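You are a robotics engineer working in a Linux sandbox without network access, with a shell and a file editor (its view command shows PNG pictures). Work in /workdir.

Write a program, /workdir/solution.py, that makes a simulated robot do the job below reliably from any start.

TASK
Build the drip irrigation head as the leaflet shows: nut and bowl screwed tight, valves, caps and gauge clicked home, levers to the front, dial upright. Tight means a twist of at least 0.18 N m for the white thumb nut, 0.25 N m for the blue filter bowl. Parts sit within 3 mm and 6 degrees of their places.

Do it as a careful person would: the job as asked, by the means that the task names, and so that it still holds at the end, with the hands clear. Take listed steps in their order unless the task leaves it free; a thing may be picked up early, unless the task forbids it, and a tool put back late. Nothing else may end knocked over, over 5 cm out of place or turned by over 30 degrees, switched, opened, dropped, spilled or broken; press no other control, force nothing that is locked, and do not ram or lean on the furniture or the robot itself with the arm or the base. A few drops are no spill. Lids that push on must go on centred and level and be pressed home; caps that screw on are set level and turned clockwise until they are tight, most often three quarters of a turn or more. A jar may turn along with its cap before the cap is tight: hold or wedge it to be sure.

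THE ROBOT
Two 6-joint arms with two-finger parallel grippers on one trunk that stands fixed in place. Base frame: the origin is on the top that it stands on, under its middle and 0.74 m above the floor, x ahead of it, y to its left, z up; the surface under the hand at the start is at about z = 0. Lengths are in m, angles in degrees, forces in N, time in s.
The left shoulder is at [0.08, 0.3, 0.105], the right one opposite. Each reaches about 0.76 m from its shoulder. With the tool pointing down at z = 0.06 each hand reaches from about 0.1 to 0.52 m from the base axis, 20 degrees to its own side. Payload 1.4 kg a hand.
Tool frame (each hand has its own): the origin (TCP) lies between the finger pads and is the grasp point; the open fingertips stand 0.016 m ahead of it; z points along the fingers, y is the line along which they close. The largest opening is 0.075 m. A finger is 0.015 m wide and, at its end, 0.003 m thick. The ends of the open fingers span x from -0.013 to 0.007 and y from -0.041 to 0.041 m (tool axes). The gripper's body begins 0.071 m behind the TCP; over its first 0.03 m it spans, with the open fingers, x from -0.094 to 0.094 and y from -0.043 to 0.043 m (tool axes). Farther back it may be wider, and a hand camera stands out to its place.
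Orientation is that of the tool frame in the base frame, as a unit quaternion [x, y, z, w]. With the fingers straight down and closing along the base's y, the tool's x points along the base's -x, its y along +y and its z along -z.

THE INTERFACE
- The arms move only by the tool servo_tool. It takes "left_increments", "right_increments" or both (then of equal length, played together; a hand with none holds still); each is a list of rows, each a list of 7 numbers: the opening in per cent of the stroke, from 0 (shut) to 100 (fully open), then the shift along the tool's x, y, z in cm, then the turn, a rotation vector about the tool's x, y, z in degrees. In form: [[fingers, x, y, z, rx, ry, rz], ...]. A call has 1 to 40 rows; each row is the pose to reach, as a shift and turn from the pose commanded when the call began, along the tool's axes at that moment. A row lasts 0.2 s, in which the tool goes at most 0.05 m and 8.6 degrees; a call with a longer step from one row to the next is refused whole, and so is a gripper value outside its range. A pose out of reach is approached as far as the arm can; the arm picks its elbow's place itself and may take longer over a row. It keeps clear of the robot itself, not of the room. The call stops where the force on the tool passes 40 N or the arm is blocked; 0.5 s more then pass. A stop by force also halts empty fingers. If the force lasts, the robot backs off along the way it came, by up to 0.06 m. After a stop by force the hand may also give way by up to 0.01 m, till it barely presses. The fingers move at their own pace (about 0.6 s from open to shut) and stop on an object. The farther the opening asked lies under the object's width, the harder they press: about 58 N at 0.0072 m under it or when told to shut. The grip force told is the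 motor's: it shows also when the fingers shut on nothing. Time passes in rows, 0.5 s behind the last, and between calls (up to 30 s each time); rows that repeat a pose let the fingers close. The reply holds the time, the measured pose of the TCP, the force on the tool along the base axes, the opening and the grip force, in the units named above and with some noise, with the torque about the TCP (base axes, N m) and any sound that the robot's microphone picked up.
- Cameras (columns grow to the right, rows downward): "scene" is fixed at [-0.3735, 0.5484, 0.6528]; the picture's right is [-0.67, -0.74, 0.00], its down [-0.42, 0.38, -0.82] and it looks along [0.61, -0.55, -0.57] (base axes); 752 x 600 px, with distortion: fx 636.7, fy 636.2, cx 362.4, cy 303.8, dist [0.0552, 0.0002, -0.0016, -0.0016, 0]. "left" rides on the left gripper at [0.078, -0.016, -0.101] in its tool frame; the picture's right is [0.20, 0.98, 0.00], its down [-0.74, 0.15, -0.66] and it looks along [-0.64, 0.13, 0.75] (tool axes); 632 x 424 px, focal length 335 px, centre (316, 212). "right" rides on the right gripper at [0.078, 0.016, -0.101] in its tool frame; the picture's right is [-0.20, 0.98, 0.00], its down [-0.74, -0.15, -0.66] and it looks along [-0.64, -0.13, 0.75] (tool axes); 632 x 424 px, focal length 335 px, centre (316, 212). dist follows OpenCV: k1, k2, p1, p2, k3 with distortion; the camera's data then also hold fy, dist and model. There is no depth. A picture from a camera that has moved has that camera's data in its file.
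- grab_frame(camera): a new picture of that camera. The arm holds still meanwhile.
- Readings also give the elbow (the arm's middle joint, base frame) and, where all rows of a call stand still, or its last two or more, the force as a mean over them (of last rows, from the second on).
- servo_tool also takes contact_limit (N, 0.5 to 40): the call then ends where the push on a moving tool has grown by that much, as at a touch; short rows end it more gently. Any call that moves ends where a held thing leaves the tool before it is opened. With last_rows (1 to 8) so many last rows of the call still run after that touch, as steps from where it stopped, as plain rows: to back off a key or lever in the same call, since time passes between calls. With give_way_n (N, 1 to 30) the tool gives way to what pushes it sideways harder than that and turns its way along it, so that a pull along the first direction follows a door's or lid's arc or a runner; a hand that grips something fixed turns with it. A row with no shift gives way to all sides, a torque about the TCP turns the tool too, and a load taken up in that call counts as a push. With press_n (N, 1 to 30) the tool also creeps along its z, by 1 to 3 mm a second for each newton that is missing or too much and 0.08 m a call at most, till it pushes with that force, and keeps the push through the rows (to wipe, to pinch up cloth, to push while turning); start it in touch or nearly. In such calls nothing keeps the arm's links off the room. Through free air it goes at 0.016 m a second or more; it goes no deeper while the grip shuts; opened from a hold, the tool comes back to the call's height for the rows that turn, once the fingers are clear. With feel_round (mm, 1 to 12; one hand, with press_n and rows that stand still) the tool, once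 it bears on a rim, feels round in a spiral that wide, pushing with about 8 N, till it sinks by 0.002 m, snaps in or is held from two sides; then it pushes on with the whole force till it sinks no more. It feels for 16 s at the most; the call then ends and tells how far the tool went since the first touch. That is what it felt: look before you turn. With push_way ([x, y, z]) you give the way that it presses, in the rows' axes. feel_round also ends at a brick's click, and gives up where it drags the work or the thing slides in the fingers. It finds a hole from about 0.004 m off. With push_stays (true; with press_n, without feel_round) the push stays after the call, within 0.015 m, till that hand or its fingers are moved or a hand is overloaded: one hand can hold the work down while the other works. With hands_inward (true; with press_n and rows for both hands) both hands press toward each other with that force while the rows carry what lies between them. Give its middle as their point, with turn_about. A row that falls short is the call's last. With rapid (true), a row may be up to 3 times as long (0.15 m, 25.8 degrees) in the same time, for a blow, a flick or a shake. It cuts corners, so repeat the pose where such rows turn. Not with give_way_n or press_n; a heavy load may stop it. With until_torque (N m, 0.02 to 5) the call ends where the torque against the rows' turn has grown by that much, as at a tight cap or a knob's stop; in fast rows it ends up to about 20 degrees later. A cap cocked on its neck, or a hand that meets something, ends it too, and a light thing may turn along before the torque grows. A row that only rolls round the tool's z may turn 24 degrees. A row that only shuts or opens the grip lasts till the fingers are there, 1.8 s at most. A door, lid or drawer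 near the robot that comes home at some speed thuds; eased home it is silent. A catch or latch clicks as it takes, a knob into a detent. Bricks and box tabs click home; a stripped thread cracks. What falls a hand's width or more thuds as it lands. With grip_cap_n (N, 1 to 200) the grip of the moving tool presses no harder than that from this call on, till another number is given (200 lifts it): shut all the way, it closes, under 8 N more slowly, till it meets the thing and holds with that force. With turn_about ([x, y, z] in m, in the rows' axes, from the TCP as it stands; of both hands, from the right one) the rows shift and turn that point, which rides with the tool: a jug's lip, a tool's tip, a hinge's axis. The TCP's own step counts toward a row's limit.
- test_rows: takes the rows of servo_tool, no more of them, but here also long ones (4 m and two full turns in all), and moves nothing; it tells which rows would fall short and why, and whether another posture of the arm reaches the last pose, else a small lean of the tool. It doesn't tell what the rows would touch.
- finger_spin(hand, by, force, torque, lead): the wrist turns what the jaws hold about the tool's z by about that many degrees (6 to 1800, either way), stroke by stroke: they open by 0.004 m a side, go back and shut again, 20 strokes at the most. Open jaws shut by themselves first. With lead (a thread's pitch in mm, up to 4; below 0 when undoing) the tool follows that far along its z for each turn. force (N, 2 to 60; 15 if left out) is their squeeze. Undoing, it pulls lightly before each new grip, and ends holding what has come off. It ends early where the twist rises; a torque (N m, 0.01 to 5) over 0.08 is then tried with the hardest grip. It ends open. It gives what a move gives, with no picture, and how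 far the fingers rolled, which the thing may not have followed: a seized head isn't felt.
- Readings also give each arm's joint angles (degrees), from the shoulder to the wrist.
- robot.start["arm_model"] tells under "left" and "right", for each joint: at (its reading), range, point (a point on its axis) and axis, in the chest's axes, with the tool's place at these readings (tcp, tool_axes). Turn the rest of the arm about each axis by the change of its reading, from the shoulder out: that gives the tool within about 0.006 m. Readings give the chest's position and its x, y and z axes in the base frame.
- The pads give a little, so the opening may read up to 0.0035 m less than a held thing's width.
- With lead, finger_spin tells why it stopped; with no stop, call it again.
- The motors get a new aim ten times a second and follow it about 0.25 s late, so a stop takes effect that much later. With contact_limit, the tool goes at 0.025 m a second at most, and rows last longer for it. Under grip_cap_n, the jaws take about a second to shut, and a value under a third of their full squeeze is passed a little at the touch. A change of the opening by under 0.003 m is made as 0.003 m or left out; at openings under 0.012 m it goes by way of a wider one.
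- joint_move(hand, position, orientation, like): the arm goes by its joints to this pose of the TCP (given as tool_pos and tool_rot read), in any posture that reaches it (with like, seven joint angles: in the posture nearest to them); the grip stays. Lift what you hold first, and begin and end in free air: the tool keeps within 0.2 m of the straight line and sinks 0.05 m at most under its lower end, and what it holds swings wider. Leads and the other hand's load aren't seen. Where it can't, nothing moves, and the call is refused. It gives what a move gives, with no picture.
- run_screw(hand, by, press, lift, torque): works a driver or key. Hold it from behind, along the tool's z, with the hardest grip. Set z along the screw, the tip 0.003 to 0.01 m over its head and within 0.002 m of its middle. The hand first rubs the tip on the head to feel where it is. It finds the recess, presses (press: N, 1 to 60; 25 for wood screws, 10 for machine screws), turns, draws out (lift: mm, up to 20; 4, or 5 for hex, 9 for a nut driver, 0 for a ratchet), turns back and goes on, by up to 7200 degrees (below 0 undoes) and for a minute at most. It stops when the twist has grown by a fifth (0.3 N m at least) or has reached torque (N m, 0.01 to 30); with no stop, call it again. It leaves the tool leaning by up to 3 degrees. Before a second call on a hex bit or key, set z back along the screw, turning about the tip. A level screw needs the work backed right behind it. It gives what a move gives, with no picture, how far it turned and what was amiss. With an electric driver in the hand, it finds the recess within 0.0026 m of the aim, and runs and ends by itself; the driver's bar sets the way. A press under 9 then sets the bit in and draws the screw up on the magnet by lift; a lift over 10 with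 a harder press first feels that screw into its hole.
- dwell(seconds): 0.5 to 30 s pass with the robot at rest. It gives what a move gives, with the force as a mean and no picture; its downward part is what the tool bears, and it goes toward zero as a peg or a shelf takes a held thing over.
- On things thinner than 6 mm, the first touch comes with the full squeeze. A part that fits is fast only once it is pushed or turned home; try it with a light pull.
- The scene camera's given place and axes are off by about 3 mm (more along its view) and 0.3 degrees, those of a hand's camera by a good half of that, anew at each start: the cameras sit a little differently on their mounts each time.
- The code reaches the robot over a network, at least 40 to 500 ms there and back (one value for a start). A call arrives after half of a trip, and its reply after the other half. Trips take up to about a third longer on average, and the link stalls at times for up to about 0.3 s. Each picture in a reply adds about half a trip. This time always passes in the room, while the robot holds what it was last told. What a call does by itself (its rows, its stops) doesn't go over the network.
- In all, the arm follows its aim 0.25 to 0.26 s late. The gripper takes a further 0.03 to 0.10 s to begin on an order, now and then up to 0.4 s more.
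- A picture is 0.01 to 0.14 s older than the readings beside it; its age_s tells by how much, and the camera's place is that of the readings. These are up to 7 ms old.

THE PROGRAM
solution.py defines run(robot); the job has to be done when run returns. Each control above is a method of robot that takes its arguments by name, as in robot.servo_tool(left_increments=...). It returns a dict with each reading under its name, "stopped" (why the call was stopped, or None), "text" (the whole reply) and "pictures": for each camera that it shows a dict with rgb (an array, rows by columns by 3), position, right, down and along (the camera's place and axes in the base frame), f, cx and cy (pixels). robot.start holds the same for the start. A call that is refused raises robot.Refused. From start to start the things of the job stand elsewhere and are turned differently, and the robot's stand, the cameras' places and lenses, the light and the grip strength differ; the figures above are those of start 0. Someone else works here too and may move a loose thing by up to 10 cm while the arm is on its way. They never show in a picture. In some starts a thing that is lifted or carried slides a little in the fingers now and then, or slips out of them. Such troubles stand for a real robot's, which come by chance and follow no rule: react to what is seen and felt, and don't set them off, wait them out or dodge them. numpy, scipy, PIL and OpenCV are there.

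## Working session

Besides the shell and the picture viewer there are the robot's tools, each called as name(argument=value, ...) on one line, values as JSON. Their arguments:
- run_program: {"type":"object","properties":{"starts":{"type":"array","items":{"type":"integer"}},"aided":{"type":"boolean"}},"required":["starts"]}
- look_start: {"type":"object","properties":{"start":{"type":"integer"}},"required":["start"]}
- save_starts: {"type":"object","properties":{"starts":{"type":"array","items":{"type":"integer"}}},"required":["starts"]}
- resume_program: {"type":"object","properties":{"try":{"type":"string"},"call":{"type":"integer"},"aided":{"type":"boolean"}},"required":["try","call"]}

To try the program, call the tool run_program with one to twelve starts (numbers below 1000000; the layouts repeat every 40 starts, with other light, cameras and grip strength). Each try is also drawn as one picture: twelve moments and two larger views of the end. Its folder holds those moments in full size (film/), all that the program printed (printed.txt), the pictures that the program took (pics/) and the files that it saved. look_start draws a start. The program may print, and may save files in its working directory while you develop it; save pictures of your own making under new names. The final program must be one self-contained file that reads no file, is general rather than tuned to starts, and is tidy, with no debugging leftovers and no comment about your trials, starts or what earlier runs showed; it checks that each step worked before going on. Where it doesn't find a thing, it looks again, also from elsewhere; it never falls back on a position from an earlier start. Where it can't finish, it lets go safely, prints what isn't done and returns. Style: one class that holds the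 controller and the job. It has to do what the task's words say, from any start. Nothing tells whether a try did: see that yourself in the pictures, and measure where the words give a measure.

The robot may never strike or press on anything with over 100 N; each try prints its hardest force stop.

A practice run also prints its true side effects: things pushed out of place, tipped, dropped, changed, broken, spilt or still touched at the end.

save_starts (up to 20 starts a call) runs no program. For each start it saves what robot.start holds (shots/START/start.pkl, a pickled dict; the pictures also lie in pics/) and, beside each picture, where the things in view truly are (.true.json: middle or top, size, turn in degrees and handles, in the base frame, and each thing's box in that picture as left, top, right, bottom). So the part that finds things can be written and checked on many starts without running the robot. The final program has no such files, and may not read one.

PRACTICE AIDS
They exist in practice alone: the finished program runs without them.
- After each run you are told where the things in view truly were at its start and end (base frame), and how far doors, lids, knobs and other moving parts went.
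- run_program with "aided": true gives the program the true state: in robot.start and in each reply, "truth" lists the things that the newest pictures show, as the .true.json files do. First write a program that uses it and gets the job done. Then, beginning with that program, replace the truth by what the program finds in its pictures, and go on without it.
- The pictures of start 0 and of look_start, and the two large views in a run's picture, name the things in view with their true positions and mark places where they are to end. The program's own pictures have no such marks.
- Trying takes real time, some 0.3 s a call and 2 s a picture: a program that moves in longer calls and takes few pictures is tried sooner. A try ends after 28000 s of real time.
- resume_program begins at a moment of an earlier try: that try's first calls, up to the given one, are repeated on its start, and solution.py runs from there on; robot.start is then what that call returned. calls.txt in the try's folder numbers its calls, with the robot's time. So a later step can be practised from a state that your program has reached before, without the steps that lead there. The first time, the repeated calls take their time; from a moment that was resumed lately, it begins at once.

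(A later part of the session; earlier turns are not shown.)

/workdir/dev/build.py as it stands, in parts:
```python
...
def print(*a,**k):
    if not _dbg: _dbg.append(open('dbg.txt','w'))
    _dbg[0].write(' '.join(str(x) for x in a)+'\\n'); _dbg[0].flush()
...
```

run_program(starts=[320,322,323,327,330,335,339,342,347,348,350,358])

```text
start 320: the program ran to its end; ended at 1543 s after 677 calls; force stops 2, the hardest at 40 N; side effects: none; picture: runs/040_start320/film.png
truly, at the start (base frame, m): red sealing ring middle [0.25, 0.32, 0.015], turned -90.0 degrees; orange filter pack middle [0.14, 0.098, 0.007], turned -112.0 degrees; orange filter pack middle [0.636, 0.175, 0.007], turned -106.0 degrees; orange filter pack middle [0.492, 0.23, 0.007], turned -60.0 degrees; white thumb nut middle [0.207, 0.432, 0.008], turned -69.0 degrees; blue filter bowl middle [0.459, 0.331, 0.029], turned -3.0 degrees; pressure gauge middle [0.4, -0.015, 0.03], turned -90.0 degrees; red valve middle [0.392, -0.225, 0.042], turned -90.0 degrees; black outlet head middle [0.16, -0.259, 0.016], turned -105.0 degrees; blue valve middle [0.392, -0.095, 0.042], turned -90.0 degrees; black outlet head middle [0.162, -0.18, 0.016], turned -120.0 degrees; yellow valve middle [0.392, -0.29, 0.042], turned -90.0 degrees; black outlet head middle [0.212, -0.243, 0.016], turned -97.0 degrees; green valve middle [0.392, -0.16, 0.042], turned -90.0 degrees; black outlet head middle [0.272, -0.29, 0.016], turned -127.0 degrees; leaflet middle [0.613, -0.175, 0.133], turned -78.0 degrees
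truly, at the end (base frame, m): red sealing ring middle [0.27, 0.165, 0.053], turned -164.0 degrees; blue filter bowl middle [0.27, 0.165, 0.111], turned 153.0 degrees; small white cap middle [0.27, 0.165, 0.164], turned 167.0 degrees; pressure gauge middle [0.27, 0.08, 0.066], turned -90.0 degrees; red valve middle [0.262, 0.01, 0.078], turned -90.0 degrees; blue valve middle [0.262, -0.042, 0.078], turned -90.0 degrees; yellow valve middle [0.262, -0.094, 0.078], turned -89.0 degrees; black outlet head middle [0.27, 0.01, 0.116], turned -90.0 degrees; green valve middle [0.262, -0.146, 0.078], turned -89.0 degrees; black outlet head middle [0.27, -0.042, 0.116], turned -90.0 degrees
Trouble: the fingers did not close on the nut (gap 0 mm).
Trouble: the nut is not where it was seen.
Trouble: the fingers did not close on the nut (gap 40 mm).
The head is built.

start 322: the program ran to its end; ended at 1366 s after 657 calls; force stops 0; side effects: none; picture: runs/040_start322/film.png
truly, at the start (base frame, m): red sealing ring middle [0.25, 0.22, 0.015], turned -90.0 degrees; orange filter pack middle [0.574, 0.279, 0.007], turned 112.0 degrees; orange filter pack middle [0.371, 0.162, 0.007], turned 107.0 degrees; orange filter pack middle [0.409, 0.278, 0.007], turned 165.0 degrees; orange filter pack middle [0.045, 0.158, 0.007], turned 131.0 degrees; white thumb nut middle [0.33, 0.261, 0.008], turned -165.0 degrees; blue filter bowl middle [0.48, 0.16, 0.029], turned 74.0 degrees; small white cap middle [0.4, 0.023, 0.009], turned -98.0 degrees; pressure gauge middle [0.368, -0.078, 0.017], turned 46.0 degrees; red valve middle [0.392, -0.325, 0.042], turned -90.0 degrees; black outlet head middle [0.193, -0.357, 0.016], turned -97.0 degrees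; blue valve middle [0.392, -0.195, 0.042], turned -90.0 degrees; yellow valve middle [0.392, -0.39, 0.042], turned -90.0 degrees; black outlet head middle [0.163, -0.239, 0.013], turned 25.0 degrees; green valve middle [0.392, -0.26, 0.042], turned -90.0 degrees; black outlet head middle [0.329, -0.452, 0.016], turned -82.0 degrees
truly, at the end (base frame, m): red sealing ring middle [0.27, 0.065, 0.053], turned 169.0 degrees; blue filter bowl middle [0.27, 0.065, 0.111], turned 146.0 degrees; small white cap middle [0.27, 0.065, 0.164], turned -85.0 degrees; pressure gauge middle [0.27, -0.02, 0.066], turned -90.0 degrees; red valve middle [0.262, -0.09, 0.078], turned -90.0 degrees; black outlet head middle [0.27, -0.09, 0.116], turned -1.0 degrees; blue valve middle [0.262, -0.142, 0.078], turned -89.0 degrees; black outlet head middle [0.27, -0.194, 0.116], turned -178.0 degrees; yellow valve middle [0.262, -0.194, 0.078], turned -89.0 degrees; black outlet head middle [0.27, -0.245, 0.116], turned 178.0 degrees; green valve middle [0.262, -0.246, 0.078], turned -90.0 degrees; black outlet head middle [0.27, -0.142, 0.116], turned -89.0 degrees
Trouble: the pack is not where it was seen.
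The head is built.

start 323: the program ran to its end; ended at 1355 s after 597 calls; force stops 2, the hardest at 40 N; side effects: none; picture: runs/040_start323/film.png
truly, at the start (base frame, m): red sealing ring middle [0.25, 0.22, 0.015], turned -90.0 degrees; orange filter pack middle [0.47, -0.167, 0.007], turned 12.0 degrees; orange filter pack middle [0.382, 0.425, 0.007], turned 11.0 degrees; orange filter pack middle [0.407, 0.116, 0.007], turned -127.0 degrees; orange filter pack middle [0.322, 0.313, 0.007], turned 82.0 degrees; white thumb nut middle [0.273, 0.414, 0.008], turned 36.0 degrees; blue filter bowl middle [0.444, 0.249, 0.029], turned 91.0 degrees; pressure gauge middle [0.4, -0.115, 0.03], turned -90.0 degrees; red valve middle [0.392, -0.325, 0.042], turned -90.0 degrees; black outlet head middle [0.24, -0.359, 0.016], turned -81.0 degrees; blue valve middle [0.392, -0.195, 0.042], turned -90.0 degrees; black outlet head middle [0.166, -0.398, 0.016], turned -112.0 degrees; yellow valve middle [0.392, -0.39, 0.042], turned -90.0 degrees; black outlet head middle [0.291, -0.327, 0.016], turned -87.0 degrees; green valve middle [0.392, -0.26, 0.042], turned -90.0 degrees; black outlet head middle [0.302, -0.389, 0.016], turned -109.0 degrees
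truly, at the end (base frame, m): blue filter bowl middle [0.27, 0.065, 0.111], turned 146.0 degrees; small white cap middle [0.27, 0.065, 0.164], turned -40.0 degrees; pressure gauge middle [0.27, -0.02, 0.066], turned -90.0 degrees; red valve middle [0.262, -0.09, 0.078], turned -90.0 degrees; black outlet head middle [0.27, -0.09, 0.117], turned -90.0 degrees; blue valve middle [0.262, -0.143, 0.078], turned -89.0 degrees; black outlet head middle [0.27, -0.246, 0.116], turned 179.0 degrees; yellow valve middle [0.262, -0.195, 0.078], turned -89.0 degrees; black outlet head middle [0.27, -0.143, 0.116], turned -90.0 degrees; green valve middle [0.262, -0.247, 0.078], turned -88.0 degrees; black outlet head middle [0.27, -0.194, 0.116], turned -90.0 degrees
Trouble: the fingers did not close on the pack (gap 0 mm).
Trouble: the pack is not where it was seen.
The head is built.

start 327: the program ran to its end; ended at 1636 s after 656 calls; force stops 0; side effects: none; picture: runs/040_start327/film.png
truly, at the start (base frame, m): red sealing ring middle [0.25, 0.02, 0.015], turned -90.0 degrees; orange filter pack middle [0.509, -0.421, 0.007], turned -135.0 degrees; orange filter pack middle [0.486, -0.221, 0.007], turned 19.0 degrees; orange filter pack middle [0.141, -0.195, 0.007], turned -84.0 degrees; orange filter pack middle [0.138, -0.024, 0.007], turned -3.0 degrees; white thumb nut middle [0.338, 0.046, 0.008], turned 38.0 degrees; blue filter bowl middle [0.416, -0.053, 0.056], turned -95.0 degrees; small white cap middle [0.392, -0.216, 0.009], turned 19.0 degrees; pressure gauge middle [0.4, -0.315, 0.03], turned -90.0 degrees; red valve middle [0.392, -0.525, 0.042], turned -90.0 degrees; black outlet head middle [0.113, -0.552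, 0.013], turned -70.0 degrees; blue valve middle [0.392, -0.395, 0.042], turned -90.0 degrees; black outlet head middle [0.177, -0.597, 0.013], turned -8.0 degrees; yellow valve middle [0.392, -0.59, 0.042], turned -90.0 degrees; black outlet head middle [0.178, -0.455, 0.016], turned -63.0 degrees; green valve middle [0.392, -0.46, 0.042], turned -90.0 degrees
truly, at the end (base frame, m): red sealing ring middle [0.27, -0.134, 0.053], turned -112.0 degrees; orange filter pack middle [0.269, -0.135, 0.121], turned -135.0 degrees; orange filter pack middle [0.27, -0.135, 0.107], turned 19.0 degrees; orange filter pack middle [0.27, -0.135, 0.093], turned -3.0 degrees; blue filter bowl middle [0.27, -0.135, 0.111], turned -100.0 degrees; small white cap middle [0.27, -0.135, 0.164], turned 82.0 degrees; pressure gauge middle [0.27, -0.22, 0.066], turned -90.0 degrees; red valve middle [0.262, -0.29, 0.078], turned -89.0 degrees; black outlet head middle [0.27, -0.445, 0.116], turned -1.0 degrees; blue valve middle [0.262, -0.342, 0.078], turned -89.0 degrees; black outlet head middle [0.269, -0.343, 0.116], turned 90.0 degrees; yellow valve middle [0.262, -0.394, 0.078], turned -89.0 degrees; black outlet head middle [0.27, -0.29, 0.116], turned 0.0 degrees; green valve middle [0.262, -0.446, 0.078], turned -89.0 degrees; drip manifold middle [0.27, -0.27, 0.07], turned -90.0 degrees; steel vent disc middle [0.205, 0.815, 0.009], turned -70.0 degrees
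Trouble: the pack is not where it was seen.
The head is built.

start 330: the program ran to its end; ended at 1677 s after 667 calls; force stops 0; side effects: none; picture: runs/040_start330/film.png
truly, at the start (base frame, m): red sealing ring middle [0.25, 0.12, 0.015], turned -90.0 degrees; orange filter pack middle [0.434, -0.035, 0.007], turned 10.0 degrees; orange filter pack middle [0.124, 0.1, 0.007], turned 125.0 degrees; orange filter pack middle [0.502, -0.005, 0.007], turned -30.0 degrees; orange filter pack middle [0.241, 0.3, 0.007], turned 175.0 degrees; white thumb nut middle [0.242, 0.223, 0.008], turned -20.0 degrees; blue filter bowl middle [0.476, 0.143, 0.029], turned 149.0 degrees; small white cap middle [0.356, -0.068, 0.009], turned -15.0 degrees; pressure gauge middle [0.385, -0.1, 0.022], turned -140.0 degrees; red valve middle [0.392, -0.425, 0.042], turned -90.0 degrees; black outlet head middle [0.24, -0.43, 0.016], turned -108.0 degrees; blue valve middle [0.392, -0.295, 0.042], turned -90.0 degrees; black outlet head middle [0.154, -0.422, 0.013], turned 37.0 degrees; yellow valve middle [0.392, -0.49, 0.042], turned -90.0 degrees; black outlet head middle [0.187, -0.337, 0.016], turned -106.0 degrees; green valve middle [0.392, -0.36, 0.042], turned -90.0 degrees
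truly, at the end (base frame, m): red sealing ring middle [0.271, -0.035, 0.053], turned -154.0 degrees; blue filter bowl middle [0.27, -0.035, 0.111], turned 55.0 degrees; small white cap middle [0.27, -0.035, 0.164], turned -15.0 degrees; pressure gauge middle [0.27, -0.12, 0.066], turned -90.0 degrees; red valve middle [0.262, -0.19, 0.078], turned -89.0 degrees; black outlet head middle [0.27, -0.19, 0.116], turned -90.0 degrees; blue valve middle [0.262, -0.242, 0.078], turned -89.0 degrees; black outlet head middle [0.269, -0.294, 0.116], turned 177.0 degrees; yellow valve middle [0.262, -0.294, 0.078], turned -90.0 degrees; black outlet head middle [0.27, -0.242, 0.116], turned -91.0 degrees; green valve middle [0.262, -0.346, 0.078], turned -89.0 degrees; black outlet head middle [0.269, -0.347, 0.116], turned 88.0 degrees; drip manifold middle [0.27, -0.17, 0.07], turned -90.0 degrees; leaflet middle [0.591, -0.346, 0.133], turned -84.0 degrees
Trouble: the fingers did not close on the pack (gap 0 mm).
Trouble: the pack is not where it was seen.
The head is built.

start 335: the program ran to its end; ended at 1751 s after 909 calls; force stops 0; side effects: none; picture: runs/040_start335/film.png
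truly, at the start (base frame, m): red sealing ring middle [0.25, 0.52, 0.015], turned -90.0 degrees; orange filter pack middle [0.489, 0.688, 0.007], turned -79.0 degrees; orange filter pack middle [0.162, 0.281, 0.007], turned 175.0 degrees; orange filter pack middle [0.388, 0.349, 0.007], turned -31.0 degrees; blue filter bowl middle [0.416, 0.541, 0.029], turned -175.0 degrees; small white cap middle [0.345, 0.284, 0.009], turned -96.0 degrees; pressure gauge middle [0.441, 0.216, 0.017], turned 113.0 degrees; red valve middle [0.392, -0.025, 0.042], turned -90.0 degrees; black outlet head middle [0.134, -0.017, 0.013], turned 25.0 degrees; blue valve middle [0.392, 0.105, 0.042], turned -90.0 degrees; black outlet head middle [0.179, -0.108, 0.016], turned -83.0 degrees; yellow valve middle [0.392, -0.09, 0.042], turned -90.0 degrees; black outlet head middle [0.198, -0.028, 0.016], turned -95.0 degrees; green valve middle [0.392, 0.04, 0.042], turned -90.0 degrees; black outlet head middle [0.289, -0.13, 0.013], turned -123.0 degrees; drip manifold middle [0.27, 0.23, 0.07], turned -90.0 degrees
truly, at the end (base frame, m): red sealing ring middle [0.271, 0.365, 0.053], turned -179.0 degrees; blue filter bowl middle [0.27, 0.365, 0.111], turned -11.0 degrees; small white cap middle [0.27, 0.365, 0.164], turned 9.0 degrees; pressure gauge middle [0.27, 0.28, 0.066], turned -89.0 degrees; red valve middle [0.262, 0.21, 0.078], turned -91.0 degrees; black outlet head middle [0.27, 0.055, 0.117], turned -94.0 degrees; blue valve middle [0.262, 0.158, 0.078], turned -90.0 degrees; black outlet head middle [0.27, 0.158, 0.116], turned -86.0 degrees; yellow valve middle [0.262, 0.106, 0.078], turned -91.0 degrees; black outlet head middle [0.27, 0.21, 0.116], turned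 -90.0 degrees; green valve middle [0.262, 0.054, 0.078], turned -92.0 degrees; black outlet head middle [0.27, 0.106, 0.116], turned -1.0 degrees; drip manifold middle [0.27, 0.23, 0.07], turned -90.0 degrees
Trouble: the bowl slipped out of the fingers.
Trouble: the gauge does not go in.
Trouble: the gauge does not go in.
The head is built.

start 339: the program ran to its end; ended at 1443 s after 674 calls; force stops 0; side effects: none; picture: runs/040_start339/film.png
truly, at the start (base frame, m): red sealing ring middle [0.25, 0.52, 0.015], turned -90.0 degrees; orange filter pack middle [0.573, 0.539, 0.007], turned 173.0 degrees; orange filter pack middle [0.149, 0.403, 0.007], turned -118.0 degrees; orange filter pack middle [0.436, 0.336, 0.007], turned -159.0 degrees; orange filter pack middle [0.325, 0.636, 0.007], turned -85.0 degrees; white thumb nut middle [0.376, 0.571, 0.008], turned -64.0 degrees; blue filter bowl middle [0.426, 0.47, 0.056], turned -112.0 degrees; small white cap middle [0.359, 0.287, 0.009], turned 63.0 degrees; pressure gauge middle [0.374, 0.228, 0.017], turned 85.0 degrees; red valve middle [0.392, -0.025, 0.042], turned -90.0 degrees; black outlet head middle [0.099, 0.021, 0.016], turned -104.0 degrees; blue valve middle [0.392, 0.105, 0.042], turned -90.0 degrees; black outlet head middle [0.214, -0.094, 0.013], turned 17.0 degrees; yellow valve middle [0.337, -0.116, 0.01], turned -72.0 degrees; black outlet head middle [0.331, -0.045, 0.016], turned -122.0 degrees; green valve middle [0.392, 0.04, 0.042], turned -90.0 degrees
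truly, at the end (base frame, m): red sealing ring middle [0.27, 0.364, 0.053], turned 179.0 degrees; blue filter bowl middle [0.27, 0.365, 0.111], turned -117.0 degrees; small white cap middle [0.27, 0.365, 0.164], turned 50.0 degrees; pressure gauge middle [0.27, 0.28, 0.066], turned -89.0 degrees; red valve middle [0.262, 0.21, 0.078], turned -91.0 degrees; black outlet head middle [0.27, 0.21, 0.116], turned -86.0 degrees; blue valve middle [0.262, 0.158, 0.078], turned -91.0 degrees; black outlet head middle [0.27, 0.054, 0.116], turned 93.0 degrees; yellow valve middle [0.262, 0.106, 0.078], turned -91.0 degrees; black outlet head middle [0.27, 0.106, 0.116], turned -91.0 degrees; green valve middle [0.262, 0.054, 0.078], turned -91.0 degrees; black outlet head middle [0.27, 0.158, 0.116], turned -88.0 degrees; drip manifold middle [0.27, 0.23, 0.07], turned -90.0 degrees
The head is built.

start 342: the program ran to its end; ended at 1454 s after 653 calls; force stops 0; side effects: none; picture: runs/040_start342/film.png
truly, at the start (base frame, m): red sealing ring middle [0.25, 0.32, 0.015], turned -90.0 degrees; orange filter pack middle [0.488, -0.004, 0.007], turned 48.0 degrees; orange filter pack middle [0.592, 0.232, 0.007], turned 19.0 degrees; orange filter pack middle [0.476, 0.399, 0.007], turned 99.0 degrees; orange filter pack middle [0.24, 0.417, 0.007], turned -116.0 degrees; white thumb nut middle [0.309, 0.445, 0.008], turned 37.0 degrees; blue filter bowl middle [0.399, 0.249, 0.029], turned 69.0 degrees; pressure gauge middle [0.4, -0.015, 0.03], turned -90.0 degrees; red valve middle [0.392, -0.225, 0.042], turned -90.0 degrees; black outlet head middle [0.152, -0.28, 0.013], turned -153.0 degrees; blue valve middle [0.392,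 -0.095, 0.042], turned -90.0 degrees; black outlet head middle [0.227, -0.349, 0.013], turned -143.0 degrees; yellow valve middle [0.392, -0.29, 0.042], turned -90.0 degrees; black outlet head middle [0.269, -0.247, 0.016], turned -116.0 degrees; green valve middle [0.392, -0.16, 0.042], turned -90.0 degrees; black outlet head middle [0.288, -0.298, 0.016], turned -94.0 degrees
truly, at the end (base frame, m): red sealing ring middle [0.27, 0.164, 0.053], turned -161.0 degrees; blue filter bowl middle [0.27, 0.165, 0.111], turned 160.0 degrees; small white cap middle [0.27, 0.165, 0.164], turned -71.0 degrees; pressure gauge middle [0.27, 0.08, 0.066], turned -89.0 degrees; red valve middle [0.262, 0.01, 0.078], turned -89.0 degrees; black outlet head middle [0.27, -0.146, 0.116], turned -180.0 degrees; blue valve middle [0.262, -0.042, 0.078], turned -90.0 degrees; black outlet head middle [0.27, -0.094, 0.116], turned -88.0 degrees; yellow valve middle [0.262, -0.094, 0.078], turned -90.0 degrees; green valve middle [0.262, -0.146, 0.078], turned -89.0 degrees
The head is built.

start 347: the program ran to its end; ended at 1286 s after 657 calls; force stops 1, the hardest at 40 N; side effects: none; picture: runs/040_start347/film.png
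truly, at the start (base frame, m): red sealing ring middle [0.25, 0.32, 0.015], turned -90.0 degrees; orange filter pack middle [0.498, -0.054, 0.007], turned 46.0 degrees; orange filter pack middle [0.346, 0.505, 0.007], turned -150.0 degrees; orange filter pack middle [0.197, 0.429, 0.007], turned 113.0 degrees; orange filter pack middle [0.583, 0.396, 0.007], turned 33.0 degrees; white thumb nut middle [0.342, 0.372, 0.008], turned -55.0 degrees; blue filter bowl middle [0.451, 0.306, 0.029], turned -22.0 degrees; small white cap middle [0.402, 0.175, 0.009], turned -109.0 degrees; pressure gauge middle [0.384, 0.062, 0.022], turned -143.0 degrees; red valve middle [0.392, -0.225, 0.042], turned -90.0 degrees; black outlet head middle [0.166, -0.14, 0.016], turned -85.0 degrees; blue valve middle [0.392, -0.095, 0.042], turned -90.0 degrees; black outlet head middle [0.112, -0.184, 0.016], turned -70.0 degrees; yellow valve middle [0.392, -0.29, 0.042], turned -90.0 degrees; black outlet head middle [0.28, -0.247, 0.016], turned -117.0 degrees; green valve middle [0.345, -0.157, 0.01], turned -84.0 degrees
truly, at the end (base frame, m): red sealing ring middle [0.269, 0.166, 0.053], turned -118.0 degrees; blue filter bowl middle [0.27, 0.165, 0.111], turned 123.0 degrees; small white cap middle [0.27, 0.165, 0.164], turned -108.0 degrees; pressure gauge middle [0.27, 0.08, 0.066], turned -89.0 degrees; red valve middle [0.262, 0.01, 0.078], turned -90.0 degrees; black outlet head middle [0.27, 0.01, 0.116], turned -3.0 degrees; blue valve middle [0.262, -0.042, 0.078], turned -90.0 degrees; black outlet head middle [0.27, -0.042, 0.116], turned -90.0 degrees; yellow valve middle [0.262, -0.094, 0.078], turned -89.0 degrees; black outlet head middle [0.269, -0.147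, 0.116], turned -90.0 degrees; green valve middle [0.262, -0.146, 0.078], turned -90.0 degrees; black outlet head middle [0.269, -0.094, 0.117], turned -88.0 degrees
The head is built.

start 348: the program ran to its end; ended at 1313 s after 632 calls; force stops 0; side effects: none; picture: runs/040_start348/film.png
truly, at the start (base frame, m): red sealing ring middle [0.25, 0.22, 0.015], turned -90.0 degrees; orange filter pack middle [0.163, -0.012, 0.007], turned 67.0 degrees; orange filter pack middle [0.439, 0.048, 0.007], turned -36.0 degrees; orange filter pack middle [0.473, -0.058, 0.007], turned 9.0 degrees; orange filter pack middle [0.368, 0.148, 0.007], turned -11.0 degrees; white thumb nut middle [0.28, 0.323, 0.008], turned -68.0 degrees; blue filter bowl middle [0.516, 0.199, 0.029], turned -91.0 degrees; small white cap middle [0.36, -0.024, 0.009], turned -84.0 degrees; pressure gauge middle [0.4, -0.115, 0.03], turned -90.0 degrees; red valve middle [0.392, -0.325, 0.042], turned -90.0 degrees; black outlet head middle [0.143, -0.333, 0.013], turned -139.0 degrees; blue valve middle [0.392, -0.195, 0.042], turned -90.0 degrees; black outlet head middle [0.156, -0.416, 0.016], turned -60.0 degrees; yellow valve middle [0.392, -0.39, 0.042], turned -90.0 degrees; black outlet head middle [0.336, -0.344, 0.016], turned -97.0 degrees; green valve middle [0.392, -0.26, 0.042], turned -90.0 degrees
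truly, at the end (base frame, m): red sealing ring middle [0.27, 0.065, 0.053], turned -168.0 degrees; blue filter bowl middle [0.27, 0.065, 0.111], turned 99.0 degrees; small white cap middle [0.27, 0.065, 0.164], turned -38.0 degrees; pressure gauge middle [0.27, -0.02, 0.066], turned -90.0 degrees; red valve middle [0.262, -0.09, 0.078], turned -90.0 degrees; black outlet head middle [0.269, -0.247, 0.116], turned -92.0 degrees; blue valve middle [0.262, -0.142, 0.078], turned -89.0 degrees; black outlet head middle [0.27, -0.09, 0.116], turned -2.0 degrees; yellow valve middle [0.262, -0.194, 0.078], turned -89.0 degrees; black outlet head middle [0.27, -0.194, 0.116], turned -91.0 degrees; green valve middle [0.262, -0.247, 0.078], turned -89.0 degrees; black outlet head middle [0.27, -0.142, 0.116], turned -91.0 degrees
The head is built.

start 350: the program ran to its end; ended at 1480 s after 631 calls; force stops 0; side effects: none; picture: runs/040_start350/film.png
truly, at the start (base frame, m): red sealing ring middle [0.2, 0.47, 0.015], turned -90.0 degrees; orange filter pack middle [0.487, 0.461, 0.007], turned 165.0 degrees; orange filter pack middle [0.055, 0.147, 0.007], turned 114.0 degrees; orange filter pack middle [0.05, 0.465, 0.007], turned 117.0 degrees; orange filter pack middle [0.45, 0.333, 0.007], turned -14.0 degrees; white thumb nut middle [0.326, 0.672, 0.008], turned -64.0 degrees; blue filter bowl middle [0.343, 0.462, 0.029], turned -26.0 degrees; small white cap middle [0.306, 0.311, 0.009], turned -110.0 degrees; red valve middle [0.342, -0.075, 0.042], turned -90.0 degrees; black outlet head middle [0.129, -0.015, 0.016], turned -110.0 degrees; black outlet head middle [0.169, -0.171, 0.016], turned -77.0 degrees; yellow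 valve middle [0.342, -0.14, 0.042], turned -90.0 degrees; black outlet head middle [0.218, -0.117, 0.016], turned -100.0 degrees; green valve middle [0.342, -0.01, 0.042], turned -90.0 degrees; black outlet head middle [0.175, -0.096, 0.016], turned -90.0 degrees; drip manifold middle [0.22, 0.18, 0.07], turned -90.0 degrees
truly, at the end (base frame, m): red sealing ring middle [0.221, 0.315, 0.053], turned -71.0 degrees; blue filter bowl middle [0.22, 0.315, 0.111], turned 159.0 degrees; small white cap middle [0.22, 0.315, 0.164], turned -49.0 degrees; pressure gauge middle [0.22, 0.23, 0.066], turned -90.0 degrees; red valve middle [0.212, 0.16, 0.078], turned -91.0 degrees; black outlet head middle [0.22, 0.16, 0.116], turned -87.0 degrees; blue valve middle [0.212, 0.108, 0.078], turned -91.0 degrees; black outlet head middle [0.22, 0.004, 0.116], turned 180.0 degrees; yellow valve middle [0.212, 0.056, 0.078], turned -91.0 degrees; black outlet head middle [0.22, 0.056, 0.116], turned -88.0 degrees; green valve middle [0.212, 0.004, 0.078], turned -89.0 degrees; black outlet head middle [0.22, 0.108, 0.116], turned -90.0 degrees; drip manifold middle [0.22, 0.18, 0.07], turned -90.0 degrees
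Trouble: the left arm fell short.
The head is built.

start 358: the program ran to its end; ended at 1636 s after 728 calls; force stops 0; side effects: none; picture: runs/040_start358/film.png
truly, at the start (base frame, m): red sealing ring middle [0.25, 0.22, 0.015], turned -90.0 degrees; orange filter pack middle [0.456, 0.0, 0.007], turned 61.0 degrees; orange filter pack middle [0.112, 0.114, 0.007], turned -90.0 degrees; orange filter pack middle [0.259, 0.338, 0.007], turned -165.0 degrees; orange filter pack middle [0.335, 0.434, 0.007], turned -98.0 degrees; white thumb nut middle [0.358, 0.25, 0.008], turned 117.0 degrees; blue filter bowl middle [0.46, 0.139, 0.029], turned 12.0 degrees; small white cap middle [0.357, 0.048, 0.009], turned 19.0 degrees; pressure gauge middle [0.398, -0.063, 0.02], turned 176.0 degrees; red valve middle [0.392, -0.325, 0.042], turned -90.0 degrees; blue valve middle [0.392, -0.195, 0.042], turned -90.0 degrees; black outlet head middle [0.189, -0.376, 0.016], turned -117.0 degrees; yellow valve middle [0.392, -0.39, 0.042], turned -90.0 degrees; black outlet head middle [0.221, -0.329, 0.016], turned -85.0 degrees; green valve middle [0.392, -0.26, 0.042], turned -90.0 degrees; black outlet head middle [0.172, -0.434, 0.013], turned -38.0 degrees
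truly, at the end (base frame, m): red sealing ring middle [0.269, 0.065, 0.053], turned -98.0 degrees; blue filter bowl middle [0.27, 0.065, 0.111], turned 144.0 degrees; small white cap middle [0.27, 0.065, 0.164], turned 33.0 degrees; pressure gauge middle [0.27, -0.02, 0.066], turned -89.0 degrees; red valve middle [0.262, -0.09, 0.078], turned -89.0 degrees; blue valve middle [0.262, -0.142, 0.078], turned -89.0 degrees; black outlet head middle [0.27, -0.09, 0.116], turned -87.0 degrees; yellow valve middle [0.262, -0.194, 0.078], turned -89.0 degrees; black outlet head middle [0.27, -0.142, 0.116], turned -90.0 degrees; green valve middle [0.262, -0.246, 0.078], turned -89.0 degrees; black outlet head middle [0.27, -0.194, 0.117], turned -2.0 degrees
Trouble: the pack is not where it was seen.
The head is built.
```

```bash
cd /workdir; python3 - <<'E'
import glob,json,collections,pickle
c=collections.Counter(); ex={}
for f in glob.glob('shots/*/pics/*.true.json')+glob.glob('shots/*/*.true.json'):
    j=json.load(open(f)); j=j if isinstance(j,list) else j.get('things',j.get('truth'))
    for t in j:
        c[t['name']]+=1; ex[t['name']]=(f,t)
for run in glob.glob('runs/03[0-4]_start*/log.pkl'):
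    for n,k,r in pickle.load(open(run,'rb')):
        for t in r.get('truth') or []:
            c[t['name']]+=1; ex[t['name']]=(run,t)
print(c)
for k in c:
    if not any(w in k for w in ('ring','pack','nut','bowl','cap','gauge','valve','outlet','manifold','leaflet')): print(ex[k])
E
ls runs/040_start327/film; ls v pics | head -40
```

```text
Counter({'orange filter pack': 119057, 'black outlet head': 110808, 'blue filter bowl': 32997, 'yellow valve': 32742, 'pressure gauge': 32735, 'green valve': 32698, 'red valve': 32328, 'small white cap': 32181, 'red sealing ring': 31569, 'blue valve': 31465, 'white thumb nut': 28836, 'drip manifold': 7329, 'leaflet': 2214})
00_0s.png
01_49s.png
02_98s.png
03_145s.png
04_239s.png
05_377s.png
06_593s.png
07_776s.png
08_964s.png
09_1128s.png
10_1389s.png
11_1636s.png
pics:

v:
a.png
b.png
final_035.py
final_040.py
m0.png
m1.png
m2.png
z.png
```

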